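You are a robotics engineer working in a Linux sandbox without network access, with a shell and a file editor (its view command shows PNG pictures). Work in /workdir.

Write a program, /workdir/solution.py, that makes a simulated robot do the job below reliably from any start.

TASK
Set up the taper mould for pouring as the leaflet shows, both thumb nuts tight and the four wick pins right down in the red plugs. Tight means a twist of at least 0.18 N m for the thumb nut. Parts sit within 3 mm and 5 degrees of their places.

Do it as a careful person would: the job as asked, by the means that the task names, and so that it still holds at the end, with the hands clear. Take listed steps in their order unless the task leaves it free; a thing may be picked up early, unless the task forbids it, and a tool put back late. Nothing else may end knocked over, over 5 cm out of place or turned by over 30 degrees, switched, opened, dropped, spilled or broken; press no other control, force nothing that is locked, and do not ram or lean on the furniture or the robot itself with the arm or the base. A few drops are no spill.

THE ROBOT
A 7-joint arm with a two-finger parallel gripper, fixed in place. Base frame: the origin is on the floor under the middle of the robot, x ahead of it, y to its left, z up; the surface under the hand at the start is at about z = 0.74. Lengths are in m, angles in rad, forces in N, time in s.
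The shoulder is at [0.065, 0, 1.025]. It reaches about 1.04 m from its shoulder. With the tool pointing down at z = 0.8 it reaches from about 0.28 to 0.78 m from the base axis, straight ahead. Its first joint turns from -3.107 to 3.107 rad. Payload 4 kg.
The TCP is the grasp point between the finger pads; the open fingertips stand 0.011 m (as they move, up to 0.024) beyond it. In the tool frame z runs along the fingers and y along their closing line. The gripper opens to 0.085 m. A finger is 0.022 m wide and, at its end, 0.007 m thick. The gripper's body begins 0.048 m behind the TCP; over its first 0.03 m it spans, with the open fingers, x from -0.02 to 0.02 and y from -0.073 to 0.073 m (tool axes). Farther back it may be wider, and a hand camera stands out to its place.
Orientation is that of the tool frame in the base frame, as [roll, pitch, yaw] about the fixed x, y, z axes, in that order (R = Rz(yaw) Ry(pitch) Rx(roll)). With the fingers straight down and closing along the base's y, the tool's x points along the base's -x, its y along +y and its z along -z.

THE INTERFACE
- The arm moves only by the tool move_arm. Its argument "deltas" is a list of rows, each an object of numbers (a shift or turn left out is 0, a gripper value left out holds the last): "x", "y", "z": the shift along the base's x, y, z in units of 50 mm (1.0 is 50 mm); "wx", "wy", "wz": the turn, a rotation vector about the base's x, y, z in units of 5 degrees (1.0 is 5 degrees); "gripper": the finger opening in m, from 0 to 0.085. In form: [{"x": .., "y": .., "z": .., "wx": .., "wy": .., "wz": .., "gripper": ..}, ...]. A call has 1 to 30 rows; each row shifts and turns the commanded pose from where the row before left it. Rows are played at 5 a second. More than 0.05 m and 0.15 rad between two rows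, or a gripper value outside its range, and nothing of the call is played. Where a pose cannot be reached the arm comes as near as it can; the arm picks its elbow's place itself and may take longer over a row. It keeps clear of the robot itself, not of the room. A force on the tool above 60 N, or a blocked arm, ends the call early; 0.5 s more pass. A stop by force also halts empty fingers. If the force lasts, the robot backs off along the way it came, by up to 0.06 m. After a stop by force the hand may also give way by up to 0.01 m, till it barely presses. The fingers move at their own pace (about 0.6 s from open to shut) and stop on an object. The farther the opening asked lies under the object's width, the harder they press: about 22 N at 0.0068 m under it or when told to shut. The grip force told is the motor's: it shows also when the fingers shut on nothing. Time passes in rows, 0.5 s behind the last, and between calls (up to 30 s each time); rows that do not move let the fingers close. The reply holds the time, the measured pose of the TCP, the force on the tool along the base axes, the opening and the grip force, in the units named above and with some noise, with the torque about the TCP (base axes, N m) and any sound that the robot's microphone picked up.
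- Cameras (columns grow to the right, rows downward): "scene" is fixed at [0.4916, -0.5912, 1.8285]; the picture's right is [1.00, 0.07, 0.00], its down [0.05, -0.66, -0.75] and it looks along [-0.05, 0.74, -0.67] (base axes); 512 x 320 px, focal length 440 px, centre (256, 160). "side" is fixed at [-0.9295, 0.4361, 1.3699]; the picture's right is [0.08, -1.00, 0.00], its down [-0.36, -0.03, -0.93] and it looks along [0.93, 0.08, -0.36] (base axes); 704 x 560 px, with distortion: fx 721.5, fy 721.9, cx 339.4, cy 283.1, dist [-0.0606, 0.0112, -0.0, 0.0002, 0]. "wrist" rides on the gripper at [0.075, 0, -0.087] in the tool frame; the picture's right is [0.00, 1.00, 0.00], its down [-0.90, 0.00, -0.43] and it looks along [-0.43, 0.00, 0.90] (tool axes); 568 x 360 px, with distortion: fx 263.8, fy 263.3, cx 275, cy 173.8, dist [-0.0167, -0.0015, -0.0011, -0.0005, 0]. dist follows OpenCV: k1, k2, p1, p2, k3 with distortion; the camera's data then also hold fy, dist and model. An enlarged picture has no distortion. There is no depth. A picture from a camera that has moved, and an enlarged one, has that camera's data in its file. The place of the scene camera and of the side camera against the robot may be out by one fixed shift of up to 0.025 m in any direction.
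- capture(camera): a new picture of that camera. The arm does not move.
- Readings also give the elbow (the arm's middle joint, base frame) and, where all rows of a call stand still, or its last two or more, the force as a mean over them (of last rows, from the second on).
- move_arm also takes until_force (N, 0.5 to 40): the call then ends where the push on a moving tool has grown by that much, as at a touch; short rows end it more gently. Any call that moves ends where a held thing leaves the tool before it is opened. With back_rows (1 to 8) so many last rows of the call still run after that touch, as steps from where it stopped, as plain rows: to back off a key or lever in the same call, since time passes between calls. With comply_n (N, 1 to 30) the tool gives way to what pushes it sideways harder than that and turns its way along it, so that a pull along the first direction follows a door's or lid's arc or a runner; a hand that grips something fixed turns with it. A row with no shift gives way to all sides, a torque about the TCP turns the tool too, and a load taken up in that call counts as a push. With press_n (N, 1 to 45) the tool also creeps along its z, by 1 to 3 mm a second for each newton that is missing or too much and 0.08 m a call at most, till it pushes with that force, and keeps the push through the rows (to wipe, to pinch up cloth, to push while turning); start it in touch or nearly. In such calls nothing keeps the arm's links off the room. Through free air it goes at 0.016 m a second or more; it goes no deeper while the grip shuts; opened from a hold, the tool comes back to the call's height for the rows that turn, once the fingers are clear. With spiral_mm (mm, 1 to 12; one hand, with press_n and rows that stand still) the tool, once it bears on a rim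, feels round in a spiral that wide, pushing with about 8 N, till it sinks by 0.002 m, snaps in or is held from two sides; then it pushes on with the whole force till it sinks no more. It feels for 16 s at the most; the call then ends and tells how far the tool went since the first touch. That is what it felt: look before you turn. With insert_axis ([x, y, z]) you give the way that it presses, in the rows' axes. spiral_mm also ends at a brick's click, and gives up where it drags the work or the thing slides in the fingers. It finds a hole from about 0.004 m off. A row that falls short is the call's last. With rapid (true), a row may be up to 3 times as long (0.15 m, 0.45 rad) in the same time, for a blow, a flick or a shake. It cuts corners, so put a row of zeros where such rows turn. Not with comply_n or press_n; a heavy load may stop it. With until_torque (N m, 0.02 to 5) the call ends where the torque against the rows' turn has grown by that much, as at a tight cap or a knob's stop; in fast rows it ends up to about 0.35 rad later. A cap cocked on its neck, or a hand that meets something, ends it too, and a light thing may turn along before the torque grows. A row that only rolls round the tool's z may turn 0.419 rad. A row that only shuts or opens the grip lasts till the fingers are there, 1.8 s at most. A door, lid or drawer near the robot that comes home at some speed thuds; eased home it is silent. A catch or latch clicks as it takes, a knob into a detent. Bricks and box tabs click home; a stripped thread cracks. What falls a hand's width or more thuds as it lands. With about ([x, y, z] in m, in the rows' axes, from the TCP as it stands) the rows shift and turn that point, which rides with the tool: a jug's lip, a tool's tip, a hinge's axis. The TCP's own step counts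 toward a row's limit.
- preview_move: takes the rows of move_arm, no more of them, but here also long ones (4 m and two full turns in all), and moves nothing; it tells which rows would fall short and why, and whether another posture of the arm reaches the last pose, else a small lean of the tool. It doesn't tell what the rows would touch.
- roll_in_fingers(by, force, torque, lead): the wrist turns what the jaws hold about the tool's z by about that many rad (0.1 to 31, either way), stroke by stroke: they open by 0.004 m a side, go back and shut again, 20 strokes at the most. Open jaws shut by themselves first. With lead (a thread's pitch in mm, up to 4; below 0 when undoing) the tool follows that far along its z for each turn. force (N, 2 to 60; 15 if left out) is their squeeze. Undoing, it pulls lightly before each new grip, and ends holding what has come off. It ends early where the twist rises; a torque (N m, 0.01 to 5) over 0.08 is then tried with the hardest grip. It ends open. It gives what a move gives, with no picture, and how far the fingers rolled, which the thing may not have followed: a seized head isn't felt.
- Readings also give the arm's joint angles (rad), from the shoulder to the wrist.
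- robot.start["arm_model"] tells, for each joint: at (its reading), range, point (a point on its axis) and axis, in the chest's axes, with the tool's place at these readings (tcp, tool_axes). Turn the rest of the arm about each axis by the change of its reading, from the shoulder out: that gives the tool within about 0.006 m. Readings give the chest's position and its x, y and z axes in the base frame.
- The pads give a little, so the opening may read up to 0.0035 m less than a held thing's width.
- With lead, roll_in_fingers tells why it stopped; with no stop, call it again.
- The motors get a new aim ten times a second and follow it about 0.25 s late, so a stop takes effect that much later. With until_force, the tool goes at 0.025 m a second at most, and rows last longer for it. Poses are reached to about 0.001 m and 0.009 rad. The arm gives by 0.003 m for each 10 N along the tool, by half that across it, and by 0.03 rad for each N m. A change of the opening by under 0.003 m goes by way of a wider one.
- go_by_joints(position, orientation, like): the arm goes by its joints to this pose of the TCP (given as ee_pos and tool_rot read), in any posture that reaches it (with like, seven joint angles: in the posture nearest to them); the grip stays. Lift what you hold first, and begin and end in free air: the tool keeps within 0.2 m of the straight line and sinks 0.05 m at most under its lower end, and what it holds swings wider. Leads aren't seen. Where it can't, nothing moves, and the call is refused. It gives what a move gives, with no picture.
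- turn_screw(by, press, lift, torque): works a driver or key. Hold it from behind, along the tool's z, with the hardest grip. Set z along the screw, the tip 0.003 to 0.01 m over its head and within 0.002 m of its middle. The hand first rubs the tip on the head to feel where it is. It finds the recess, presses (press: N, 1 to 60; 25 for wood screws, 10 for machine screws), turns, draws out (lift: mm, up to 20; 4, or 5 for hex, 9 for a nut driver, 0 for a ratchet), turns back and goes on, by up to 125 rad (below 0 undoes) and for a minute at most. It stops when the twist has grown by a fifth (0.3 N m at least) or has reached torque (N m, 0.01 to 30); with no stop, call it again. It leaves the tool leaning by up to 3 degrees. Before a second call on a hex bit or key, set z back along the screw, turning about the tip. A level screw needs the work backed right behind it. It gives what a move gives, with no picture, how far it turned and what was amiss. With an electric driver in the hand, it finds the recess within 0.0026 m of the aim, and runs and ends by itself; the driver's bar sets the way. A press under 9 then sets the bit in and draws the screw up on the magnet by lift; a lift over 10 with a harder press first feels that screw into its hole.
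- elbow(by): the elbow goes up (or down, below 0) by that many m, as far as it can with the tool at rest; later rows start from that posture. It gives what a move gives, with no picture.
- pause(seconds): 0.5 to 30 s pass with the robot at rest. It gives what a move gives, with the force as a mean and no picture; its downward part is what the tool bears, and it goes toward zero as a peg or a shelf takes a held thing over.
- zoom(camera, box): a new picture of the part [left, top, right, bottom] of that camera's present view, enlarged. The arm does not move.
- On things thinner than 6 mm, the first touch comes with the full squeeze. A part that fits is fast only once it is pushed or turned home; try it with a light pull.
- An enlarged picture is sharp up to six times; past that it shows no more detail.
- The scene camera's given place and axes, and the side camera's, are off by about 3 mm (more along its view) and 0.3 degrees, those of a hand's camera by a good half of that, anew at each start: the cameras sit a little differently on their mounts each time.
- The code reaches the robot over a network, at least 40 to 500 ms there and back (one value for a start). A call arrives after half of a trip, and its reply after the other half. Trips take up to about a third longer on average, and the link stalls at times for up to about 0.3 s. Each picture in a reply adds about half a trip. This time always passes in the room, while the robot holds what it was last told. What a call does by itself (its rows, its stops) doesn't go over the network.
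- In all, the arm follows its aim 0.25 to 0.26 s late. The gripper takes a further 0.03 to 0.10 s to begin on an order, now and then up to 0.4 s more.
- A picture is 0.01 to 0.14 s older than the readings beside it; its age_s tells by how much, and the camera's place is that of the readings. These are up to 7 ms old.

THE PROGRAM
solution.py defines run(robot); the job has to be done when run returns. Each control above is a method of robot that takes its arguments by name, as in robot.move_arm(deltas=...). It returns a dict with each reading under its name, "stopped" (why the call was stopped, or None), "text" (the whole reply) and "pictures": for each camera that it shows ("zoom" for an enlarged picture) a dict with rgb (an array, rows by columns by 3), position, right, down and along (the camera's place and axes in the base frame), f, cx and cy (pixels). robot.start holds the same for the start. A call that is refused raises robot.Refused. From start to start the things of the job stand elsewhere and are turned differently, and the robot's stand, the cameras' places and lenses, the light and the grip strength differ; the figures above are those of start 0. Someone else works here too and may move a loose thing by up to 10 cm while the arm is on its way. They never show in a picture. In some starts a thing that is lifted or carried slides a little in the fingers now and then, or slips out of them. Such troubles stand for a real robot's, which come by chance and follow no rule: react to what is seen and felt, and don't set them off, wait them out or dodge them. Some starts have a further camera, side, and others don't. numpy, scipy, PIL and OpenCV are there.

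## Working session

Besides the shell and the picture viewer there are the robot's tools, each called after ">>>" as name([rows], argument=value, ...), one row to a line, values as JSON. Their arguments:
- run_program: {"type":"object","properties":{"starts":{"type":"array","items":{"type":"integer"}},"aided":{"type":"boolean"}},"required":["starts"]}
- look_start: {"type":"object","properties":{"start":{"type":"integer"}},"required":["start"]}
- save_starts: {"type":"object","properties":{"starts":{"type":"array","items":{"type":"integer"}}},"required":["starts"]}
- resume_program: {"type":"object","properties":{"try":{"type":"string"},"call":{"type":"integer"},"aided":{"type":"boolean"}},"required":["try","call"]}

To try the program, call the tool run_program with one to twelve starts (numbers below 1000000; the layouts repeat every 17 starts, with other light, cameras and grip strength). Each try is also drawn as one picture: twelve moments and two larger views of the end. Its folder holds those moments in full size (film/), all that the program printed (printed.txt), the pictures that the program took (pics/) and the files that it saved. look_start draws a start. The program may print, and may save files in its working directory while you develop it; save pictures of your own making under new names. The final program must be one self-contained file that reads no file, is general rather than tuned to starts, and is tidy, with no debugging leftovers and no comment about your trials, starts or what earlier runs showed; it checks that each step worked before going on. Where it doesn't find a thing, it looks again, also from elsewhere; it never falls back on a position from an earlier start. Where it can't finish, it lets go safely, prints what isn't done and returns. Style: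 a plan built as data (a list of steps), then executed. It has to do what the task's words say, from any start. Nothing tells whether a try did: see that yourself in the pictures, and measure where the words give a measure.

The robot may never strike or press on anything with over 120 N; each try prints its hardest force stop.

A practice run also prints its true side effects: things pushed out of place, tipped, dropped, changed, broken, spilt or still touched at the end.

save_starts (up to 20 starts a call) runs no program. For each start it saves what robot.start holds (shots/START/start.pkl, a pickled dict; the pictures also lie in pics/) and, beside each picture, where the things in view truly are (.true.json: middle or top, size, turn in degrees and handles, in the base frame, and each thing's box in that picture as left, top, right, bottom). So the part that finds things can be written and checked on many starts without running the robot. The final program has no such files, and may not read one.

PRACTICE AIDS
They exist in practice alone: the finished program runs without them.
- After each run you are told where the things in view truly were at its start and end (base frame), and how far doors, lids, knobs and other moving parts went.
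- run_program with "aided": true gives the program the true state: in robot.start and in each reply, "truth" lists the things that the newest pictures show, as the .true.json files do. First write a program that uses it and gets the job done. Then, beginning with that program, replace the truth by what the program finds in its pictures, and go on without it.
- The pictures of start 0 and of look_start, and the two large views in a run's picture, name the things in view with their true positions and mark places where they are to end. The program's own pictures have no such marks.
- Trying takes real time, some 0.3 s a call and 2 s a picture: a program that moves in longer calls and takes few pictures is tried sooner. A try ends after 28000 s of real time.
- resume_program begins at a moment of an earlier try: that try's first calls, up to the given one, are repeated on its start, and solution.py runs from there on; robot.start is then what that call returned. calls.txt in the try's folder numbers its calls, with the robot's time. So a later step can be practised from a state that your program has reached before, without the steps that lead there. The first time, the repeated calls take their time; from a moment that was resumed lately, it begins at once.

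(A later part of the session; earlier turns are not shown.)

>>> run_program(starts=[164,2000,2119,2003,2054,2040,176,177,178,179,180,182])

```text
start 164: the program ran to its end; ended at 1776 s after 569 calls; force stops 0; side effects: none; picture: runs/041_start164/film.png
truly, at the start (base frame, m): mould base middle [0.217, 0.504, 0.817], turned 44.0 degrees; tip plug middle [0.031, 0.807, 0.752], turned 116.0 degrees; tip plug middle [-0.087, 0.674, 0.752], turned 77.0 degrees; tip plug middle [0.054, 0.586, 0.752], turned -28.0 degrees; tip plug middle [0.111, 0.557, 0.752], turned -168.0 degrees; mould tube middle [0.235, 0.634, 0.785], turned 91.0 degrees; mould tube middle [0.058, 0.689, 0.785], turned -156.0 degrees; mould tube middle [0.397, 0.507, 0.785], turned -14.0 degrees; mould tube middle [-0.024, 0.757, 0.785], turned -27.0 degrees; pouring head middle [0.172, 0.801, 0.752], turned -43.0 degrees; pin guide middle [0.568, 0.402, 0.756], turned -45.0 degrees; wick pin middle [0.452, 0.4, 0.812], turned -44.0 degrees; wick pin middle [0.487, 0.365, 0.812], turned -44.0 degrees; wick pin middle [0.521, 0.33, 0.812], turned -44.0 degrees; wick pin middle [0.556, 0.295, 0.812], turned -44.0 degrees; thumb nut middle [0.315, 0.365, 0.747], turned -17.0 degrees
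truly, at the end (base frame, m): mould base middle [0.217, 0.504, 0.817], turned 44.0 degrees; tip plug middle [0.266, 0.552, 0.764], turned 44.0 degrees; tip plug middle [0.233, 0.52, 0.764], turned 67.0 degrees; tip plug middle [0.2, 0.489, 0.764], turned -25.0 degrees; tip plug middle [0.167, 0.457, 0.764], turned -152.0 degrees; mould tube middle [0.167, 0.456, 0.811], turned 80.0 degrees; mould tube middle [0.201, 0.488, 0.811], turned -177.0 degrees; mould tube middle [0.233, 0.52, 0.811], turned -19.0 degrees; mould tube middle [0.266, 0.552, 0.811], turned -29.0 degrees; pouring head middle [0.217, 0.505, 0.862], turned -136.0 degrees; pin guide middle [0.217, 0.505, 0.878], turned 44.0 degrees; wick pin middle [0.233, 0.521, 0.832], turned -1.0 degrees; wick pin middle [0.266, 0.553, 0.832], turned -15.0 degrees; wick pin middle [0.167, 0.457, 0.832], turned -36.0 degrees; wick pin middle [0.2, 0.489, 0.832], turned -12.0 degrees; thumb nut middle [0.134, 0.425, 0.889], turned -87.0 degrees
calls 569 real 2795 cpu 33

start 2000: the program ran to its end; ended at 2417 s after 916 calls; force stops 0; side effects: none; picture: runs/041_start2000/film.png
truly, at the start (base frame, m): mould base middle [0.217, 0.504, 0.817], turned 44.0 degrees; tip plug middle [0.031, 0.807, 0.752], turned 116.0 degrees; tip plug middle [-0.087, 0.674, 0.752], turned 77.0 degrees; tip plug middle [0.054, 0.586, 0.752], turned -28.0 degrees; tip plug middle [0.111, 0.557, 0.752], turned -168.0 degrees; mould tube middle [0.235, 0.634, 0.785], turned 91.0 degrees; mould tube middle [0.058, 0.689, 0.785], turned -156.0 degrees; mould tube middle [0.397, 0.507, 0.785], turned -14.0 degrees; mould tube middle [-0.024, 0.757, 0.785], turned -27.0 degrees; pouring head middle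 [0.172, 0.801, 0.752], turned -43.0 degrees; pin guide middle [0.568, 0.402, 0.756], turned -45.0 degrees; wick pin middle [0.452, 0.4, 0.812], turned -44.0 degrees; wick pin middle [0.487, 0.365, 0.812], turned -44.0 degrees; wick pin middle [0.521, 0.33, 0.812], turned -44.0 degrees; wick pin middle [0.556, 0.295, 0.812], turned -44.0 degrees; thumb nut middle [0.315, 0.365, 0.747], turned -17.0 degrees
truly, at the end (base frame, m): mould base middle [0.217, 0.504, 0.817], turned 44.0 degrees; tip plug middle [0.266, 0.552, 0.764], turned 37.0 degrees; tip plug middle [0.2, 0.488, 0.764], turned 65.0 degrees; tip plug middle [0.233, 0.52, 0.764], turned -20.0 degrees; tip plug middle [0.167, 0.456, 0.764], turned 48.0 degrees; mould tube middle [0.2, 0.488, 0.811], turned 79.0 degrees; mould tube middle [0.233, 0.52, 0.811], turned -175.0 degrees; mould tube middle [0.167, 0.456, 0.811], turned 3.0 degrees; mould tube middle [0.266, 0.551, 0.811], turned -47.0 degrees; pouring head middle [0.216, 0.504, 0.862], turned -136.0 degrees; pin guide middle [0.216, 0.505, 0.878], turned 44.0 degrees; wick pin middle [0.266, 0.553, 0.832], turned 0.0 degrees; wick pin middle [0.233, 0.521, 0.832], turned -10.0 degrees; wick pin middle [0.166, 0.457, 0.832], turned -4.0 degrees; wick pin middle [0.2, 0.489, 0.832], turned -36.0 degrees; thumb nut middle [0.134, 0.425, 0.889], turned -59.0 degrees
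plug 3 in its socket: the plug has left the fingers
plug 3 in its socket: the plug is not as it was seen
plug 3 in its socket: the plug sits badly in the fingers
plug 3 in its socket: the plug has left the fingers
pin guide on the head: the guide has left the fingers
calls 916 real 3606 cpu 57

start 2119: the program ran to its end; ended at 1498 s after 612 calls; force stops 0; side effects: none; picture: runs/041_start2119/film.png
truly, at the start (base frame, m): mould base middle [0.217, 0.504, 0.817], turned 44.0 degrees; tip plug middle [0.031, 0.807, 0.752], turned 116.0 degrees; tip plug middle [-0.087, 0.674, 0.752], turned 77.0 degrees; tip plug middle [0.054, 0.586, 0.752], turned -28.0 degrees; tip plug middle [0.111, 0.557, 0.752], turned -168.0 degrees; mould tube middle [0.235, 0.634, 0.785], turned 91.0 degrees; mould tube middle [0.058, 0.689, 0.785], turned -156.0 degrees; mould tube middle [0.397, 0.507, 0.785], turned -14.0 degrees; mould tube middle [-0.024, 0.757, 0.785], turned -27.0 degrees; pouring head middle [0.172, 0.801, 0.752], turned -43.0 degrees; pin guide middle [0.568, 0.402, 0.756], turned -45.0 degrees; wick pin middle [0.452, 0.4, 0.812], turned -44.0 degrees; wick pin middle [0.487, 0.365, 0.812], turned -44.0 degrees; wick pin middle [0.521, 0.33, 0.812], turned -44.0 degrees; wick pin middle [0.556, 0.295, 0.812], turned -44.0 degrees; thumb nut middle [0.315, 0.365, 0.747], turned -17.0 degrees
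truly, at the end (base frame, m): mould base middle [0.217, 0.504, 0.817], turned 44.0 degrees; tip plug middle [0.266, 0.553, 0.764], turned 56.0 degrees; tip plug middle [0.167, 0.457, 0.764], turned 65.0 degrees; tip plug middle [0.233, 0.52, 0.764], turned -37.0 degrees; tip plug middle [0.2, 0.488, 0.764], turned -163.0 degrees; mould tube middle [0.233, 0.521, 0.811], turned 89.0 degrees; mould tube middle [0.2, 0.488, 0.811], turned 178.0 degrees; mould tube middle [0.167, 0.457, 0.811], turned 1.0 degrees; mould tube middle [0.266, 0.552, 0.811], turned -51.0 degrees; pouring head middle [0.216, 0.505, 0.862], turned -136.0 degrees; pin guide middle [0.216, 0.505, 0.878], turned 44.0 degrees; wick pin middle [0.265, 0.553, 0.832], turned 7.0 degrees; wick pin middle [0.166, 0.457, 0.832], turned -13.0 degrees; wick pin middle [0.233, 0.521, 0.832], turned -6.0 degrees; wick pin middle [0.199, 0.489, 0.832], turned -12.0 degrees; thumb nut middle [0.134, 0.425, 0.889], turned -48.0 degrees
calls 612 real 2261 cpu 33

start 2003: the program ran to its end; ended at 2411 s after 827 calls; force stops 0; side effects: none; picture: runs/041_start2003/film.png
truly, at the start (base frame, m): mould base middle [0.32, 0.371, 0.817], turned -136.0 degrees; tip plug middle [0.051, 0.829, 0.752], turned -7.0 degrees; tip plug middle [0.049, 0.623, 0.752], turned -66.0 degrees; tip plug middle [0.124, 0.549, 0.752], turned 77.0 degrees; tip plug middle [0.218, 0.527, 0.752], turned -131.0 degrees; mould tube middle [0.016, 0.582, 0.785], turned -48.0 degrees; mould tube middle [0.319, 0.568, 0.785], turned 56.0 degrees; mould tube middle [0.151, 0.738, 0.795], turned -156.0 degrees; mould tube middle [0.104, 0.656, 0.785], turned 122.0 degrees; pouring head middle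 [0.207, 0.766, 0.752], turned -43.0 degrees; pin guide middle [0.657, 0.317, 0.756], turned -46.0 degrees; wick pin middle [0.514, 0.336, 0.812], turned -46.0 degrees; wick pin middle [0.548, 0.3, 0.812], turned -46.0 degrees; wick pin middle [0.58, 0.263, 0.812], turned -46.0 degrees; wick pin middle [0.615, 0.227, 0.812], turned -46.0 degrees; thumb nut middle [0.427, 0.207, 0.747], turned -72.0 degrees
truly, at the end (base frame, m): mould base middle [0.319, 0.371, 0.817], turned -136.0 degrees; tip plug middle [0.369, 0.419, 0.764], turned 173.0 degrees; tip plug middle [0.27, 0.323, 0.764], turned -49.0 degrees; tip plug middle [0.336, 0.386, 0.764], turned 78.0 degrees; tip plug middle [0.303, 0.355, 0.764], turned -155.0 degrees; mould tube middle [0.269, 0.322, 0.811], turned -75.0 degrees; mould tube middle [0.302, 0.355, 0.811], turned 48.0 degrees; mould tube middle [0.369, 0.419, 0.811], turned -173.0 degrees; mould tube middle [0.336, 0.386, 0.811], turned 101.0 degrees; pouring head middle [0.319, 0.371, 0.862], turned -136.0 degrees; pin guide middle [0.319, 0.371, 0.878], turned 44.0 degrees; wick pin middle [0.302, 0.355, 0.832], turned -19.0 degrees; wick pin middle [0.369, 0.419, 0.832], turned -72.0 degrees; wick pin middle [0.269, 0.322, 0.832], turned -1.0 degrees; wick pin middle [0.336, 0.387, 0.832], turned -4.0 degrees; thumb nut middle [0.237, 0.29, 0.889], turned -128.0 degrees
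plug 2 in its socket: the plug is not as it was seen
wick pin 2 through the guide: the pin has left the fingers
wick pin 4 through the guide: the pin has left the fingers
calls 827 real 3582 cpu 64

start 2054: the program ran to its end; ended at 1776 s after 620 calls; force stops 0; side effects: none; picture: runs/041_start2054/film.png
truly, at the start (base frame, m): mould base middle [0.32, 0.371, 0.817], turned -136.0 degrees; tip plug middle [0.051, 0.829, 0.752], turned -7.0 degrees; tip plug middle [0.049, 0.623, 0.752], turned -66.0 degrees; tip plug middle [0.124, 0.549, 0.752], turned 77.0 degrees; tip plug middle [0.218, 0.527, 0.752], turned -131.0 degrees; mould tube middle [0.016, 0.582, 0.785], turned -48.0 degrees; mould tube middle [0.319, 0.568, 0.785], turned 56.0 degrees; mould tube middle [0.151, 0.738, 0.795], turned -156.0 degrees; mould tube middle [0.104, 0.656, 0.785], turned 122.0 degrees; pouring head middle [0.207, 0.766, 0.752], turned -43.0 degrees; pin guide middle [0.657, 0.317, 0.756], turned -46.0 degrees; wick pin middle [0.514, 0.336, 0.812], turned -46.0 degrees; wick pin middle [0.548, 0.3, 0.812], turned -46.0 degrees; wick pin middle [0.58, 0.263, 0.812], turned -46.0 degrees; wick pin middle [0.615, 0.227, 0.812], turned -46.0 degrees; thumb nut middle [0.427, 0.207, 0.747], turned -72.0 degrees
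truly, at the end (base frame, m): mould base middle [0.319, 0.371, 0.817], turned -136.0 degrees; tip plug middle [0.369, 0.419, 0.764], turned 174.0 degrees; tip plug middle [0.336, 0.387, 0.764], turned -64.0 degrees; tip plug middle [0.27, 0.322, 0.764], turned 112.0 degrees; tip plug middle [0.303, 0.354, 0.764], turned -162.0 degrees; mould tube middle [0.335, 0.387, 0.811], turned -73.0 degrees; mould tube middle [0.303, 0.354, 0.811], turned 63.0 degrees; mould tube middle [0.369, 0.419, 0.811], turned -166.0 degrees; mould tube middle [0.27, 0.322, 0.811], turned 105.0 degrees; pouring head middle [0.319, 0.371, 0.862], turned -136.0 degrees; pin guide middle [0.319, 0.371, 0.878], turned 44.0 degrees; wick pin middle [0.302, 0.355, 0.832], turned -17.0 degrees; wick pin middle [0.369, 0.419, 0.832], turned -23.0 degrees; wick pin middle [0.269, 0.323, 0.832], turned -4.0 degrees; wick pin middle [0.335, 0.387, 0.832], turned -1.0 degrees; thumb nut middle [0.237, 0.291, 0.889], turned -122.0 degrees
calls 620 real 3284 cpu 34

start 2040: the program ran to its end; ended at 1905 s after 754 calls; force stops 0; side effects: none; picture: runs/041_start2040/film.png
truly, at the start (base frame, m): mould base middle [0.357, 0.356, 0.817], turned -153.0 degrees; tip plug middle [0.009, 0.647, 0.752], turned -180.0 degrees; tip plug middle [0.129, 0.548, 0.752], turned -19.0 degrees; tip plug middle [0.306, 0.462, 0.752], turned 130.0 degrees; tip plug middle [0.144, 0.383, 0.752], turned 47.0 degrees; mould tube middle [0.105, 0.61, 0.785], turned 169.0 degrees; mould tube middle [0.273, 0.606, 0.795], turned -19.0 degrees; mould tube middle [0.013, 0.492, 0.785], turned 99.0 degrees; mould tube middle [0.354, 0.572, 0.785], turned -52.0 degrees; pouring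 head middle [0.265, 0.803, 0.752], turned 116.0 degrees; pin guide middle [0.7, 0.291, 0.756], turned -45.0 degrees; wick pin middle [0.605, 0.262, 0.812], turned -48.0 degrees; wick pin middle [0.638, 0.225, 0.812], turned -48.0 degrees; wick pin middle [0.669, 0.188, 0.812], turned -48.0 degrees; wick pin middle [0.703, 0.151, 0.812], turned -48.0 degrees; thumb nut middle [0.541, 0.347, 0.747], turned 99.0 degrees
truly, at the end (base frame, m): mould base middle [0.357, 0.356, 0.817], turned -153.0 degrees; tip plug middle [0.295, 0.325, 0.764], turned -170.0 degrees; tip plug middle [0.378, 0.367, 0.764], turned -44.0 degrees; tip plug middle [0.337, 0.346, 0.764], turned 136.0 degrees; tip plug middle [0.419, 0.388, 0.764], turned 62.0 degrees; mould tube middle [0.378, 0.367, 0.811], turned 126.0 degrees; mould tube middle [0.295, 0.325, 0.811], turned -25.0 degrees; mould tube middle [0.418, 0.389, 0.811], turned 80.0 degrees; mould tube middle [0.337, 0.346, 0.811], turned -62.0 degrees; pouring head middle [0.357, 0.357, 0.862], turned 27.0 degrees; pin guide middle [0.357, 0.357, 0.878], turned 27.0 degrees; wick pin middle [0.378, 0.367, 0.832], turned -35.0 degrees; wick pin middle [0.419, 0.388, 0.832], turned 54.0 degrees; wick pin middle [0.295, 0.326, 0.832], turned -36.0 degrees; wick pin middle [0.336, 0.346, 0.832], turned -24.0 degrees; thumb nut middle [0.254, 0.304, 0.889], turned 60.0 degrees
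pouring head on the tubes: the head is not as it was seen
wick pin 4 through the guide: the pin has left the fingers
wick pin 4 through the guide: the pin has left the fingers
calls 754 real 3070 cpu 52

start 176: the program ran to its end; ended at 2250 s after 726 calls; force stops 0; side effects: none; picture: runs/041_start176/film.png
truly, at the start (base frame, m): mould base middle [0.478, -0.075, 0.817], turned 14.0 degrees; tip plug middle [0.51, 0.46, 0.752], turned 57.0 degrees; tip plug middle [0.337, 0.279, 0.752], turned -122.0 degrees; tip plug middle [0.581, 0.129, 0.752], turned -147.0 degrees; tip plug middle [0.525, 0.053, 0.752], turned -164.0 degrees; mould tube middle [0.764, 0.303, 0.785], turned 77.0 degrees; mould tube middle [0.345, 0.4, 0.785], turned -29.0 degrees; mould tube middle [0.477, 0.332, 0.785], turned 56.0 degrees; mould tube middle [0.437, 0.092, 0.785], turned -162.0 degrees; pouring head middle [0.641, 0.264, 0.752], turned -90.0 degrees; pin guide middle [0.646, -0.321, 0.756], turned -91.0 degrees; wick pin middle [0.558, -0.209, 0.812], turned -91.0 degrees; wick pin middle [0.557, -0.259, 0.812], turned -91.0 degrees; wick pin middle [0.553, -0.308, 0.812], turned -91.0 degrees; wick pin middle [0.552, -0.358, 0.812], turned -91.0 degrees; thumb nut middle [0.467, -0.254, 0.747], turned -89.0 degrees
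truly, at the end (base frame, m): mould base middle [0.478, -0.075, 0.817], turned 14.0 degrees; tip plug middle [0.5, -0.069, 0.764], turned -14.0 degrees; tip plug middle [0.412, -0.091, 0.764], turned -170.0 degrees; tip plug middle [0.545, -0.058, 0.764], turned 122.0 degrees; tip plug middle [0.456, -0.081, 0.764], turned 158.0 degrees; mould tube middle [0.412, -0.091, 0.811], turned 30.0 degrees; mould tube middle [0.545, -0.057, 0.811], turned 146.0 degrees; mould tube middle [0.5, -0.068, 0.811], turned -23.0 degrees; mould tube middle [0.456, -0.081, 0.811], turned 159.0 degrees; pouring head middle [0.478, -0.074, 0.862], turned -166.0 degrees; pin guide middle [0.478, -0.074, 0.878], turned 14.0 degrees; wick pin middle [0.5, -0.068, 0.832], turned -34.0 degrees; wick pin middle [0.545, -0.057, 0.832], turned -51.0 degrees; wick pin middle [0.411, -0.091, 0.832], turned -37.0 degrees; wick pin middle [0.456, -0.08, 0.832], turned -47.0 degrees; thumb nut middle [0.367, -0.103, 0.889], turned -69.0 degrees
tube 2 on its plug: the tube has left the fingers
pouring head on the tubes: the head has left the fingers
calls 726 real 3730 cpu 41

start 177: the program ran to its end; ended at 1572 s after 604 calls; force stops 0; side effects: none; picture: runs/041_start177/film.png
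truly, at the start (base frame, m): mould base middle [0.487, 0.417, 0.817], turned -45.0 degrees; tip plug middle [0.074, 0.575, 0.752], turned 14.0 degrees; tip plug middle [0.13, 0.381, 0.752], turned -60.0 degrees; tip plug middle [0.238, 0.351, 0.752], turned -52.0 degrees; tip plug middle [0.283, 0.277, 0.752], turned -123.0 degrees; mould tube middle [0.376, 0.402, 0.785], turned -52.0 degrees; mould tube middle [0.299, 0.339, 0.785], turned 12.0 degrees; mould tube middle [0.425, 0.314, 0.785], turned -72.0 degrees; mould tube middle [0.284, 0.461, 0.785], turned -81.0 degrees; pouring head middle [0.338, 0.765, 0.752], turned 92.0 degrees; pin guide middle [0.737, 0.242, 0.756], turned -46.0 degrees; wick pin middle [0.605, 0.245, 0.812], turned -43.0 degrees; wick pin middle [0.641, 0.211, 0.812], turned -43.0 degrees; wick pin middle [0.675, 0.176, 0.812], turned -43.0 degrees; wick pin middle [0.712, 0.142, 0.812], turned -43.0 degrees; thumb nut middle [0.479, 0.261, 0.747], turned -57.0 degrees
truly, at the end (base frame, m): mould base middle [0.487, 0.417, 0.817], turned -45.0 degrees; tip plug middle [0.471, 0.433, 0.764], turned 30.0 degrees; tip plug middle [0.437, 0.465, 0.764], turned -42.0 degrees; tip plug middle [0.535, 0.368, 0.764], turned -79.0 degrees; tip plug middle [0.503, 0.401, 0.764], turned -117.0 degrees; mould tube middle [0.437, 0.466, 0.811], turned 28.0 degrees; mould tube middle [0.471, 0.432, 0.811], turned 76.0 degrees; mould tube middle [0.535, 0.368, 0.811], turned -120.0 degrees; mould tube middle [0.503, 0.4, 0.811], turned -97.0 degrees; pouring head middle [0.487, 0.417, 0.862], turned -45.0 degrees; pin guide middle [0.486, 0.417, 0.878], turned -45.0 degrees; wick pin middle [0.437, 0.465, 0.832], turned -13.0 degrees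; wick pin middle [0.502, 0.4, 0.832], turned 1.0 degrees; wick pin middle [0.536, 0.368, 0.832], turned -17.0 degrees; wick pin middle [0.47, 0.433, 0.832], turned -18.0 degrees; thumb nut middle [0.568, 0.336, 0.889], turned -129.0 degrees
plug 2 in its socket: the plug is not as it was seen
calls 604 real 2623 cpu 34

start 178: the program ran to its end; ended at 1546 s after 605 calls; force stops 0; side effects: none; picture: runs/041_start178/film.png
truly, at the start (base frame, m): mould base middle [0.446, 0.046, 0.817], turned -174.0 degrees; tip plug middle [0.355, 0.333, 0.752], turned -92.0 degrees; tip plug middle [0.415, 0.231, 0.752], turned -64.0 degrees; tip plug middle [0.471, 0.274, 0.752], turned 81.0 degrees; tip plug middle [0.383, 0.159, 0.752], turned 58.0 degrees; mould tube middle [0.471, 0.151, 0.785], turned -97.0 degrees; mould tube middle [0.728, 0.245, 0.785], turned 72.0 degrees; mould tube middle [0.572, 0.243, 0.795], turned -79.0 degrees; mould tube middle [0.413, 0.282, 0.785], turned -78.0 degrees; pouring head middle [0.633, 0.296, 0.752], turned -89.0 degrees; pin guide middle [0.637, -0.327, 0.756], turned -90.0 degrees; wick pin middle [0.545, -0.113, 0.812], turned -90.0 degrees; wick pin middle [0.545, -0.163, 0.812], turned -90.0 degrees; wick pin middle [0.543, -0.212, 0.812], turned -90.0 degrees; wick pin middle [0.542, -0.262, 0.812], turned -90.0 degrees; thumb nut middle [0.373, -0.172, 0.747], turned 26.0 degrees
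truly, at the end (base frame, m): mould base middle [0.446, 0.046, 0.817], turned -174.0 degrees; tip plug middle [0.378, 0.039, 0.764], turned -46.0 degrees; tip plug middle [0.515, 0.054, 0.764], turned 57.0 degrees; tip plug middle [0.423, 0.044, 0.764], turned 82.0 degrees; tip plug middle [0.468, 0.049, 0.764], turned 94.0 degrees; mould tube middle [0.469, 0.049, 0.811], turned -104.0 degrees; mould tube middle [0.515, 0.055, 0.811], turned -84.0 degrees; mould tube middle [0.423, 0.044, 0.811], turned -101.0 degrees; mould tube middle [0.378, 0.039, 0.811], turned -126.0 degrees; pouring head middle [0.446, 0.047, 0.862], turned -174.0 degrees; pin guide middle [0.447, 0.047, 0.878], turned 6.0 degrees; wick pin middle [0.424, 0.044, 0.832], turned -69.0 degrees; wick pin middle [0.378, 0.039, 0.832], turned -82.0 degrees; wick pin middle [0.515, 0.055, 0.832], turned -56.0 degrees; wick pin middle [0.469, 0.049, 0.832], turned -56.0 degrees; thumb nut middle [0.332, 0.034, 0.889], turned -9.0 degrees
pin guide on the head: the guide has left the fingers
calls 605 real 2406 cpu 35

start 179: the program ran to its end; ended at 1597 s after 607 calls; force stops 0; side effects: none; picture: runs/041_start179/film.png
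truly, at the start (base frame, m): mould base middle [0.379, 0.314, 0.817], turned 7.0 degrees; tip plug middle [0.046, 0.643, 0.752], turned 152.0 degrees; tip plug middle [0.1, 0.541, 0.752], turned 110.0 degrees; tip plug middle [0.213, 0.554, 0.752], turned -139.0 degrees; tip plug middle [0.227, 0.418, 0.752], turned 10.0 degrees; mould tube middle [0.473, 0.507, 0.785], turned 138.0 degrees; mould tube middle [0.266, 0.754, 0.785], turned -26.0 degrees; mould tube middle [0.347, 0.491, 0.785], turned 133.0 degrees; mould tube middle [0.258, 0.461, 0.785], turned 138.0 degrees; pouring head middle [0.365, 0.744, 0.752], turned -136.0 degrees; pin guide middle [0.711, 0.28, 0.756], turned -45.0 degrees; wick pin middle [0.574, 0.285, 0.812], turned -44.0 degrees; wick pin middle [0.61, 0.25, 0.812], turned -44.0 degrees; wick pin middle [0.644, 0.215, 0.812], turned -44.0 degrees; wick pin middle [0.68, 0.181, 0.812], turned -44.0 degrees; thumb nut middle [0.467, 0.183, 0.747], turned -73.0 degrees
truly, at the end (base frame, m): mould base middle [0.379, 0.314, 0.817], turned 7.0 degrees; tip plug middle [0.31, 0.305, 0.764], turned 121.0 degrees; tip plug middle [0.402, 0.316, 0.764], turned 64.0 degrees; tip plug middle [0.356, 0.311, 0.764], turned -139.0 degrees; tip plug middle [0.447, 0.322, 0.764], turned -27.0 degrees; mould tube middle [0.355, 0.311, 0.811], turned 145.0 degrees; mould tube middle [0.447, 0.322, 0.811], turned -55.0 degrees; mould tube middle [0.402, 0.316, 0.811], turned 119.0 degrees; mould tube middle [0.31, 0.305, 0.811], turned 108.0 degrees; pouring head middle [0.379, 0.313, 0.862], turned -173.0 degrees; pin guide middle [0.379, 0.315, 0.878], turned 7.0 degrees; wick pin middle [0.356, 0.311, 0.832], turned -52.0 degrees; wick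 pin middle [0.447, 0.323, 0.832], turned -59.0 degrees; wick pin middle [0.31, 0.306, 0.832], turned -43.0 degrees; wick pin middle [0.402, 0.317, 0.832], turned -41.0 degrees; thumb nut middle [0.493, 0.328, 0.888], turned 43.0 degrees
calls 606 real 2516 cpu 31

start 180: the program ran to its end; ended at 1356 s after 540 calls; force stops 0; side effects: none; picture: runs/041_start180/film.png
truly, at the start (base frame, m): mould base middle [0.45, -0.158, 0.817], turned -178.0 degrees; tip plug middle [0.473, 0.348, 0.752], turned 154.0 degrees; tip plug middle [0.495, 0.283, 0.752], turned -8.0 degrees; tip plug middle [0.427, 0.157, 0.752], turned -81.0 degrees; tip plug middle [0.438, 0.033, 0.752], turned -155.0 degrees; mould tube middle [0.53, 0.033, 0.785], turned -40.0 degrees; mould tube middle [0.349, -0.017, 0.785], turned 69.0 degrees; mould tube middle [0.623, 0.005, 0.785], turned -101.0 degrees; mould tube middle [0.709, 0.225, 0.785], turned -4.0 degrees; pouring head middle [0.627, 0.242, 0.752], turned -92.0 degrees; pin guide middle [0.651, -0.39, 0.756], turned -92.0 degrees; wick pin middle [0.539, -0.279, 0.812], turned -83.0 degrees; wick pin middle [0.545, -0.329, 0.812], turned -83.0 degrees; wick pin middle [0.549, -0.377, 0.812], turned -83.0 degrees; wick pin middle [0.554, -0.427, 0.812], turned -83.0 degrees; thumb nut middle [0.428, -0.293, 0.747], turned -75.0 degrees
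truly, at the end (base frame, m): mould base middle [0.45, -0.157, 0.817], turned -178.0 degrees; tip plug middle [0.519, -0.154, 0.764], turned 100.0 degrees; tip plug middle [0.427, -0.158, 0.764], turned -40.0 degrees; tip plug middle [0.381, -0.16, 0.764], turned -120.0 degrees; tip plug middle [0.473, -0.156, 0.764], turned -179.0 degrees; mould tube middle [0.519, -0.154, 0.811], turned -56.0 degrees; mould tube middle [0.472, -0.156, 0.811], turned 44.0 degrees; mould tube middle [0.427, -0.158, 0.811], turned -142.0 degrees; mould tube middle [0.381, -0.159, 0.811], turned -38.0 degrees; pouring head middle [0.45, -0.157, 0.862], turned -178.0 degrees; pin guide middle [0.45, -0.157, 0.878], turned 2.0 degrees; wick pin middle [0.473, -0.156, 0.832], turned -61.0 degrees; wick pin middle [0.427, -0.157, 0.832], turned -41.0 degrees; wick pin middle [0.519, -0.154, 0.832], turned -43.0 degrees; wick pin middle [0.38, -0.159, 0.832], turned -45.0 degrees; thumb nut middle [0.335, -0.161, 0.889], turned -69.0 degrees
calls 540 real 2172 cpu 35

start 182: the program ran to its end; ended at 1771 s after 621 calls; force stops 0; side effects: none; picture: runs/041_start182/film.png
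truly, at the start (base frame, m): mould base middle [0.511, 0.103, 0.817], turned -91.0 degrees; tip plug middle [0.41, 0.482, 0.752], turned 80.0 degrees; tip plug middle [0.37, 0.306, 0.752], turned -31.0 degrees; tip plug middle [0.477, 0.373, 0.752], turned 171.0 degrees; tip plug middle [0.486, 0.318, 0.752], turned -79.0 degrees; mould tube middle [0.562, 0.541, 0.785], turned -28.0 degrees; mould tube middle [0.345, 0.199, 0.785], turned -12.0 degrees; mould tube middle [0.425, 0.101, 0.785], turned -102.0 degrees; mould tube middle [0.373, 0.134, 0.785], turned -113.0 degrees; pouring head middle [0.717, 0.469, 0.752], turned -138.0 degrees; pin guide middle [0.651, -0.205, 0.756], turned -90.0 degrees; wick pin middle [0.556, -0.082, 0.812], turned -88.0 degrees; wick pin middle [0.558, -0.131, 0.812], turned -88.0 degrees; wick pin middle [0.558, -0.18, 0.812], turned -88.0 degrees; wick pin middle [0.56, -0.23, 0.812], turned -88.0 degrees; thumb nut middle [0.436, -0.073, 0.747], turned 153.0 degrees
truly, at the end (base frame, m): mould base middle [0.511, 0.103, 0.817], turned -91.0 degrees; tip plug middle [0.512, 0.171, 0.764], turned 99.0 degrees; tip plug middle [0.511, 0.079, 0.764], turned -69.0 degrees; tip plug middle [0.512, 0.125, 0.764], turned 157.0 degrees; tip plug middle [0.51, 0.033, 0.764], turned -63.0 degrees; mould tube middle [0.513, 0.171, 0.811], turned -14.0 degrees; mould tube middle [0.51, 0.034, 0.811], turned 12.0 degrees; mould tube middle [0.511, 0.079, 0.811], turned -90.0 degrees; mould tube middle [0.511, 0.126, 0.811], turned -75.0 degrees; pouring head middle [0.511, 0.103, 0.862], turned 89.0 degrees; pin guide middle [0.511, 0.103, 0.878], turned 89.0 degrees; wick pin middle [0.511, 0.126, 0.832], turned -82.0 degrees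; wick pin middle [0.51, 0.033, 0.832], turned -77.0 degrees; wick pin middle [0.512, 0.172, 0.832], turned -64.0 degrees; wick pin middle [0.511, 0.079, 0.832], turned -53.0 degrees; thumb nut middle [0.513, 0.218, 0.888], turned 110.0 degrees
pouring head on the tubes: the head is not as it was seen
calls 621 real 2752 cpu 37
```

```bash
cd /workdir; for d in runs/041_*; do echo $d blocked $(grep -c "was blocked" $d/trace.txt) refused $(grep -c REFUSED $d/trace.txt) gobyj $(grep -c "go_b" $d/trace.txt) sounds $(grep -i -c "thud\|crack" $d/trace.txt) tight $(grep "roll" $d/trace.txt | grep "0.27" | grep -c "torque asked for"); done; grep -A1 " roll" runs/041_start2000/trace.txt | cut -c1-300; ls runs/041_start2000; grep -h -i "thud\|crack" runs/041_*/trace.txt | cut -c1-260
```

```text
runs/041_start164 blocked 1 refused 0 gobyj 2 sounds 0 tight 3
runs/041_start176 blocked 0 refused 0 gobyj 5 sounds 1 tight 3
runs/041_start177 blocked 0 refused 0 gobyj 0 sounds 0 tight 3
runs/041_start178 blocked 0 refused 0 gobyj 0 sounds 0 tight 3
runs/041_start179 blocked 0 refused 1 gobyj 10 sounds 0 tight 3
runs/041_start180 blocked 0 refused 0 gobyj 5 sounds 0 tight 3
runs/041_start182 blocked 0 refused 0 gobyj 4 sounds 0 tight 3
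runs/041_start2000 blocked 3 refused 0 gobyj 4 sounds 2 tight 3
runs/041_start2003 blocked 0 refused 0 gobyj 0 sounds 1 tight 3
runs/041_start2040 blocked 0 refused 0 gobyj 0 sounds 1 tight 3
runs/041_start2054 blocked 0 refused 0 gobyj 0 sounds 0 tight 3
runs/041_start2119 blocked 0 refused 0 gobyj 0 sounds 0 tight 3
   #682 t1608 roll[0] {'by': 31, 'force': 15, 'torque': 0.06, 'lead': 1.0} p [ 133.9  424.6  914.2] F [-0.3 -0.2  0.1] w38.8 j2 0.4 j3 0.2 j7 -2.3  fingers rolled: 14.835
      moment [ 3.0 -2.0  2.0]
   #683 t1668 roll[0] {'by': 16.58092653589793, 'force': 15, 'torque': 0.06, 'lead': 1.0} p [ 133.7  425.0  912.6] F [-0.4  1.0 -1.1] w38.8 j2 0.4 j3 0.3 j7 -2.8  fingers rolled: 13.09
      moment [ 7.0 -2.0 -3.0]
   #684 t1698 roll[0] {'by': 3.490926535897928, 'force': 15, 'torque': 0.06, 'lead': 1.0} p [ 133.7  423.9  912.6] F [ 0.2 -0.1  0.2] w38.7 j2 0.5 j3 -0.4 j7 -0.3  fingers rolled: 3.491
      moment [ 2.0 -1.0  1.0]
--
   #714 t1822 roll[0] {'by': 31, 'force': 15, 'torque': 0.06, 'lead': 1.0} p [ 299.6  584.6  912.1] F [ 0.3 -0.4 -0.7] w38.8 j2 0.9 j3 0.4 j7 -2.9  fingers rolled: 15.708
      moment [ 1.0  2.0  1.0]
   #715 t1893 roll[0] {'by': 31, 'force': 15, 'torque': 0.06, 'lead': 1.0} p [ 299.7  584.1  909.7] F [ 0.1  0.3  0.1] w39.2 j2 0.9 j3 0.4 j7 -2.9  fingers rolled: 15.708
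      moment [ 0.0  1.0  0.0]
   #716 t1945 roll[0] {'by': 18.849482457436693, 'force': 15, 'torque': 0.06, 'lead': 1.0} p [ 299.8  583.9  907.9] F [ 0.8  0.1 -0.6] w38.4 j2 0.9 j3 -0.1 j7 -0.7 the twist at the wrist rose to the torque asked for fingers rolled: 7.645
      moment [ 1.0 -3.0  4.0]
--
   #727 t1992 roll[0] {'by': 18.84955592153876, 'force': 15, 'torque': 0.06, 'lead': 1.0} p [ 133.6  424.7  912.2] F [ 0.1  0.7  0.1] w39.2 j2 0.5 j3 -0.4 j7 -0.1 the twist at the wrist rose to the torque asked for fingers rolled: 3.543
      moment [ 0.0 -5.0  2.0]
--
   #738 t2023 roll[0] {'by': 18.84955592153876, 'force': 15, 'torque': 0.27, 'lead': 1.0} p [ 299.8  583.8  912.8] F [ 0.5 -0.6  0.2] w39.1 j2 0.9 j3 -0.2 j7 -0.4 the twist at the wrist rose to the torque asked for fingers rolled: 0.89
      moment [-2.0  5.0  1.0]
--
   #747 t2073 roll[0] {'by': 18.84955592153876, 'force': 15, 'torque': 0.27, 'lead': 1.0} p [ 133.8  424.7  908.8] F [ 0.0  0.5 -0.1] w37.1 j2 0.6 j3 -0.8 j7 -0.9 the twist at the wrist rose to the torque asked for fingers rolled: 2.618
      moment [-1.0  1.0  0.0]
--
   #755 t2097 roll[0] {'by': 18.84955592153876, 'force': 15, 'torque': 0.27, 'lead': 1.0} p [ 299.6  583.7  911.3] F [ 1.2  0.1  0.1] w37.3 j2 0.9 j3 -0.4 j7 -0.6 the twist at the wrist rose to the torque asked for fingers rolled: 0.017
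      moment [ 0.0  0.0 -4.0]
calls.txt
charts.pkl
film
film.png
fits.pkl
pics
printed.txt
scene.pkl
solution.py
trace.txt
   #191 t428 move[28]  p [  510.4    85.9  1005.5] F [ 0.4  0.2  0.1] w0.2 j2 0.4 j3 -0.0 j7 0.0 stopped in row 21: the held thing left the tool; the commanded pose is now the measured one heard: thud
   #317 t739 move[11]  p [  61.1  548.6  949.4] F [ 0.0  0.2  0.2] w0.0 j2 0.5 j3 0.2 j7 0.1 stopped in row 11: the held thing left the tool; the commanded pose is now the measured one heard: thud
   #582 t1330 move[20]  p [ 545.9  408.6  938.8] F [-1.4  1.9  0.5] w0.0 j2 0.9 j3 0.3 j7 -1.2 stopped in row 8: the held thing left the tool; the commanded pose is now the measured one heard: thud
   #537 t1658 move[17]  p [  335.1   386.4  1054.0] F [ 0.7  0.0  0.5] w0.1 j2 0.4 j3 -0.3 j7 -0.3 stopped in row 17: the held thing left the tool; the commanded pose is now the measured one heard: thud
   #572 t1493 move[18]  p [  418.2   386.1  1058.9] F [-0.1 -1.0  0.1] w0.0 j2 0.5 j3 -0.1 j7 -0.4 stopped in row 17: the held thing left the tool; the commanded pose is now the measured one heard: thud, thud
```

View /workdir/runs/041_start2000/film.png

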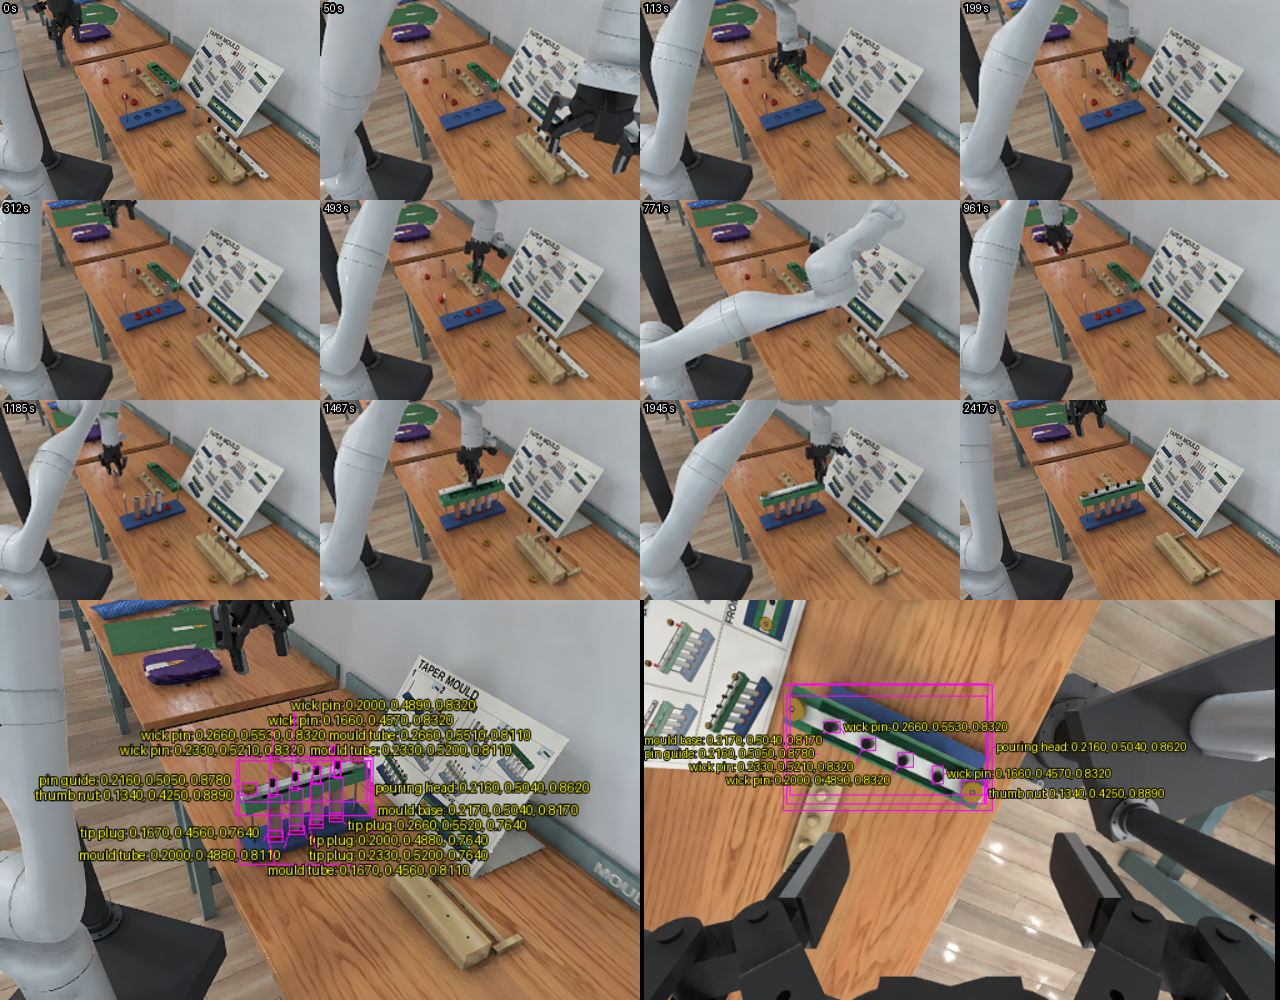

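```bash
cd /workdir; for s in 164 2000; do echo == $s; grep -v "^     " runs/041_start$s/trace.txt | grep -B3 -A4 "was blocked" | cut -c1-230; done; grep -v "^     " runs/041_start179/trace.txt | grep -B6 -A8 REFUSED | cut -c1-200; grep -h -o "was blocked ([^)]*)" runs/0[2-4]*/trace.txt | sort | uniq -c
```

```text
== 164
   #137 t335 move[2]  p [  36.4  803.3  767.4] F [-0.5 -0.6  0.4] w28.9 j2 1.4 j3 -0.5 j7 1.1 
   #138 t338 move[5] {'until_force': 20} p [  36.4  803.3  817.5] F [-0.2  0.3 -0.2] w28.9 j2 1.4 j3 -0.5 j7 1.1 
> set_down
   #139 t344 move[21]  p [-36.6 635.7 954.5] F [-0.9 -1.5 -0.5] w28.9 j2 0.6 j3 -0.2 j7 -0.5 stopped in row 19: the arm was blocked (arm near the robot's body); the commanded pose is now the measured one
   #140 t348 move[7] {'until_force': 20} p [ -35.1  636.8 1034.6] F [-0.1 -0.5  0.6] w28.9 j2 0.5 j3 -0.3 j7 -0.4 
   #141 t354 move[24]  p [ 414.8  420.8  973.4] F [ 0.2  1.0  0.3] w28.9 j2 0.3 j3 -0.0 j7 -0.4 
   #142 t356 move[5]  p [  415.2   420.6  1114.0] F [ 0.5  0.9  0.4] w28.9 j2 0.2 j3 -0.1 j7 -0.3 
   #143 t359 go_b[0]  p [  262.7   240.5  1136.3] F [ 0.8  1.1 -0.4] w28.9 j2 0.0 j3 -0.1 j7 -0.3 
== 2000
   #225 t514 move[27]  p [  225.7   475.3  1138.5] F [-0.6 -0.1 -0.1] w85.1 j2 0.5 j3 0.3 j7 -1.7 
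   #228 t517 move[8]  p [  115.9   501.4  1138.9] F [-0.7  0.2  0.9] w85.1 j2 0.5 j3 0.2 j7 -1.7 
   #231 t520 move[8]  p [    0.6   498.3  1139.7] F [ 0.3  0.3 -0.2] w85.1 j2 0.5 j3 -0.2 j7 -1.8 
   #234 t522 move[8]  p [    0.7   498.2  1139.7] F [-0.2 -0.9 -0.3] w85.1 j2 0.5 j3 -0.2 j7 -1.8 stopped in row 3: the arm was blocked (arm near the robot's body); the commanded pose is now the measured one
   #235 t525 move[4] {'until_force': 20} p [    1.0   498.5  1175.8] F [-0.5  0.1 -0.2] w85.1 j2 0.5 j3 -0.2 j7 -1.8 stopped in row 3: the arm was blocked (arm near the robot's body); the commanded pose is now the measured one
   #236 t529 move[16]  p [  414.0   421.6  1115.4] F [ 0.3 -0.1  0.0] w85.1 j2 0.6 j3 0.0 j7 -1.7 
   #237 t530 move[2]  p [  413.9   421.7  1115.5] F [ 0.7  1.2 -0.6] w85.1 j2 0.6 j3 0.0 j7 -1.7 
   #238 t533 go_b[0]  p [  262.0   240.4  1136.4] F [-0.5 -0.6 -0.1] w85.1 j2 0.0 j3 -0.0 j7 -1.7 
   #239 t534 go_b[0]  p [  301.0   287.4  1135.8] F [-0.3  0.8  0.5] w85.1 j2 0.1 j3 -0.0 j7 -1.7 
--
   #337 t797 elbo[0] {'by': 0.3} p [ 244.0  475.0  937.9] F [ 0.3  0.1 -0.5] w85.1 j2 0.6 j3 -0.3 j7 1.0 
> search
   #339 t804 move[27]  p [  229.5   472.0  1140.4] F [-0.2  0.6  0.2] w85.1 j2 0.5 j3 0.4 j7 -1.6 
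   #342 t806 move[8]  p [  165.4   491.2  1141.9] F [-0.4  0.0 -1.1] w85.1 j2 0.5 j3 0.3 j7 -1.7 stopped in row 6: the arm was blocked (arm near the robot's body); the commanded pose is now the measured one
   #343 t809 move[4] {'until_force': 20} p [  169.2   489.8  1181.8] F [-0.7 -0.1 -0.6] w85.1 j2 0.5 j3 0.3 j7 -1.6 
   #344 t812 move[12]  p [  411.5   422.0  1123.7] F [ 0.2  0.4 -0.1] w85.1 j2 0.6 j3 0.4 j7 -1.6 
   #345 t813 move[2]  p [  411.4   422.1  1123.6] F [-0.5 -0.1  0.1] w85.1 j2 0.6 j3 0.4 j7 -1.6 
   #346 t816 go_b[0]  p [  260.5   241.5  1135.7] F [-0.5 -0.4  0.1] w85.1 j2 -0.0 j3 0.4 j7 -1.6 
> check_seat ('nut', -115)
> place ('nut', 115)
> fetch ('nut', 115)
> take ('nut', [467.0, 184.0, 747.0], 1) cost 0.0 tilt 1/0 open 44
   #361 t911 move[7] {'until_force': 20} p [  265.8   298.4  1031.9] F [ 0.4  0.4  1.3] w37.1 j2 0.9 j3 2.0 j7 -2.2 
   #362 t912 move[4]  p [  265.4   296.3  1115.9] F [ 0.4  0.2 -0.7] w37.1 j2 0.6 j3 1.9 j7 -2.4 
   REFUSED go_by_joints it found no way there; nothing moved
   #363 t917 go_b[0]  p [  238.8   258.2  1135.9] F [ 0.2  0.4  0.6] w37.1 j2 -0.1 j3 1.3 j7 -2.3 
   #364 t919 go_b[0]  p [  239.2   258.0  1136.1] F [ 0.4 -1.2  0.0] w37.1 j2 -0.0 j3 1.0 j7 -2.2 
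   #365 t921 go_b[0]  p [  239.3   258.1  1136.3] F [-1.1  0.1  0.3] w37.1 j2 -0.0 j3 0.5 j7 -2.2 
   #366 t923 go_b[0]  p [  273.1   308.0  1136.1] F [ 0.0  0.5 -0.2] w37.1 j2 0.1 j3 -0.0 j7 -2.2 
   #367 t930 move[29]  p [ 467.2  183.4  934.8] F [ 0.8 -0.3  0.6] w44.1 j2 0.4 j3 -0.2 j7 0.3 
   #370 t936 move[8] {'until_force': 6} p [ 467.4  184.1  802.7] F [ 0.4  0.6 -0.6] w44.1 j2 0.7 j3 -0.1 j7 0.2 
   #372 t939 move[5] {'until_force': 6} p [ 465.5  183.7  768.6] F [ 0.8  0.4  0.0] w44.1 j2 0.7 j3 -0.1 j7 0.2 
   #373 t940 move[2] {'until_force': 6} p [ 468.4  183.4  769.2] F [-0.8 -0.3 -0.3] w44.1 j2 0.7 j3 -0.1 j7 0.2 
      8 was blocked (arm near the robot's body)
      2 was blocked (forearm on the robot's body)
```

```bash
cd /workdir; grep -l "on the robot's body" runs/*/trace.txt runs/*/calls.txt; for f in $(grep -l "on the robot's body" runs/*/trace.txt); do echo == $f; grep -v "^     " $f | grep -B4 -A4 "on the robot's body" | cut -c1-250; done; grep -H "arm near the robot" runs/*/trace.txt | cut -c1-170; ls runs/*/trace.txt | wc -l;  head -5 runs/041_start164/calls.txt
```

```text
runs/040_start2020/trace.txt
== runs/040_start2020/trace.txt
   #1 t1 move[17]  p [   98.9   362.8  1109.4] F [-0.4 -0.3 -0.2] w85.1 j2 0.1 j3 -0.0 j7 1.7 stopped in row 4: the arm was blocked (forearm on the robot's body); the commanded pose is now the measured on
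   #2 t3 move[22]  p [   99.6   361.5  1110.5] F [-0.6 -0.4 -0.6] w85.1 j2 0.1 j3 -0.0 j7 1.7 stopped in row 4: the arm was blocked (forearm on the robot's body); the commanded pose is now the measured on
   #3 t6 move[14]  p [  413.2   422.3  1050.4] F [ 0.4 -0.5 -0.1] w85.1 j2 0.6 j3 0.2 j7 1.7 
   #4 t15 move[30]  p [ -92.5  432.1 1116.5] F [ 0.0  0.0 -0.1] w85.1 j2 0.5 j3 -0.8 j7 -1.1 
   #5 t19 move[13]  p [-205.0  337.0 1134.9] F [ 0.6  0.1 -0.7] w85.1 j2 0.6 j3 -1.4 j7 -2.2 
   #6 t20 elbo[0] {'by': 0.3} p [-204.8  337.1 1135.0] F [ 0.1  1.3 -0.7] w85.1 j2 0.6 j3 -1.4 j7 -2.2 
runs/017_start103/trace.txt:   #1424 t3726 move[23]  p [ 191.5  207.1  965.9] F [ 0.1 -0.5  0.7] w85.0 j3 1.2 j7 0.2 stopped in row 16: the arm was blocked (arm near the 
runs/017_start105/trace.txt:   #936 t2715 move[8]  p [   18.7   500.5  1138.9] F [-0.3  0.4  0.3] w85.4 j3 -0.2 j7 -1.8 stopped in row 6: the arm was blocked (arm near th
runs/019_start128/trace.txt:   #1 t2 move[3]  p [   90.5   363.6  1126.6] F [ 0.5 -0.2  0.7] w85.1 j3 -0.2 j7 1.6 stopped in row 3: the arm was blocked (arm near the robo
runs/033_start164/trace.txt:   #2 t2 move[12]  p [ -16.6  410.4 1086.2] F [ 0.4  0.3 -0.6] w85.2 j2 0.3 j3 -0.1 j7 1.4 stopped in row 1: the arm was blocked (arm near the
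runs/034_start164/trace.txt:   #2 t2 move[12]  p [ -16.6  410.6 1085.8] F [ 0.4  0.3 -0.6] w85.2 j2 0.3 j3 -0.1 j7 1.4 stopped in row 1: the arm was blocked (arm near the
runs/035_start164/trace.txt:   #15 t32 move[8]  p [    2.5   502.0  1140.0] F [ 0.1 -0.5  0.2] w85.2 j2 0.5 j3 -0.2 j7 -1.8 stopped in row 3: the arm was blocked (arm nea
runs/040_start2000/trace.txt:   #4 t9 move[4] {'until_force': 3} p [ -17.0  376.1 1089.0] F [ 0.0  0.1  0.1] w85.3 j2 0.2 j3 -0.2 j7 1.3 stopped in row 1: the arm was blo
runs/041_start164/trace.txt:   #139 t344 move[21]  p [-36.6 635.7 954.5] F [-0.9 -1.5 -0.5] w28.9 j2 0.6 j3 -0.2 j7 -0.5 stopped in row 19: the arm was blocked (arm near 
runs/041_start2000/trace.txt:   #234 t522 move[8]  p [    0.7   498.2  1139.7] F [-0.2 -0.9 -0.3] w85.1 j2 0.5 j3 -0.2 j7 -1.8 stopped in row 3: the arm was blocked (arm 
runs/041_start2000/trace.txt:   #235 t525 move[4] {'until_force': 20} p [    1.0   498.5  1175.8] F [-0.5  0.1 -0.2] w85.1 j2 0.5 j3 -0.2 j7 -1.8 stopped in row 3: the ar
runs/041_start2000/trace.txt:   #342 t806 move[8]  p [  165.4   491.2  1141.9] F [-0.4  0.0 -1.1] w85.1 j2 0.5 j3 0.3 j7 -1.7 stopped in row 6: the arm was blocked (arm n
98
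1 4.2 s move_arm
2 6.0 s move_arm
3 14.9 s move_arm
4 18.6 s move_arm
5 19.9 s elbow
```

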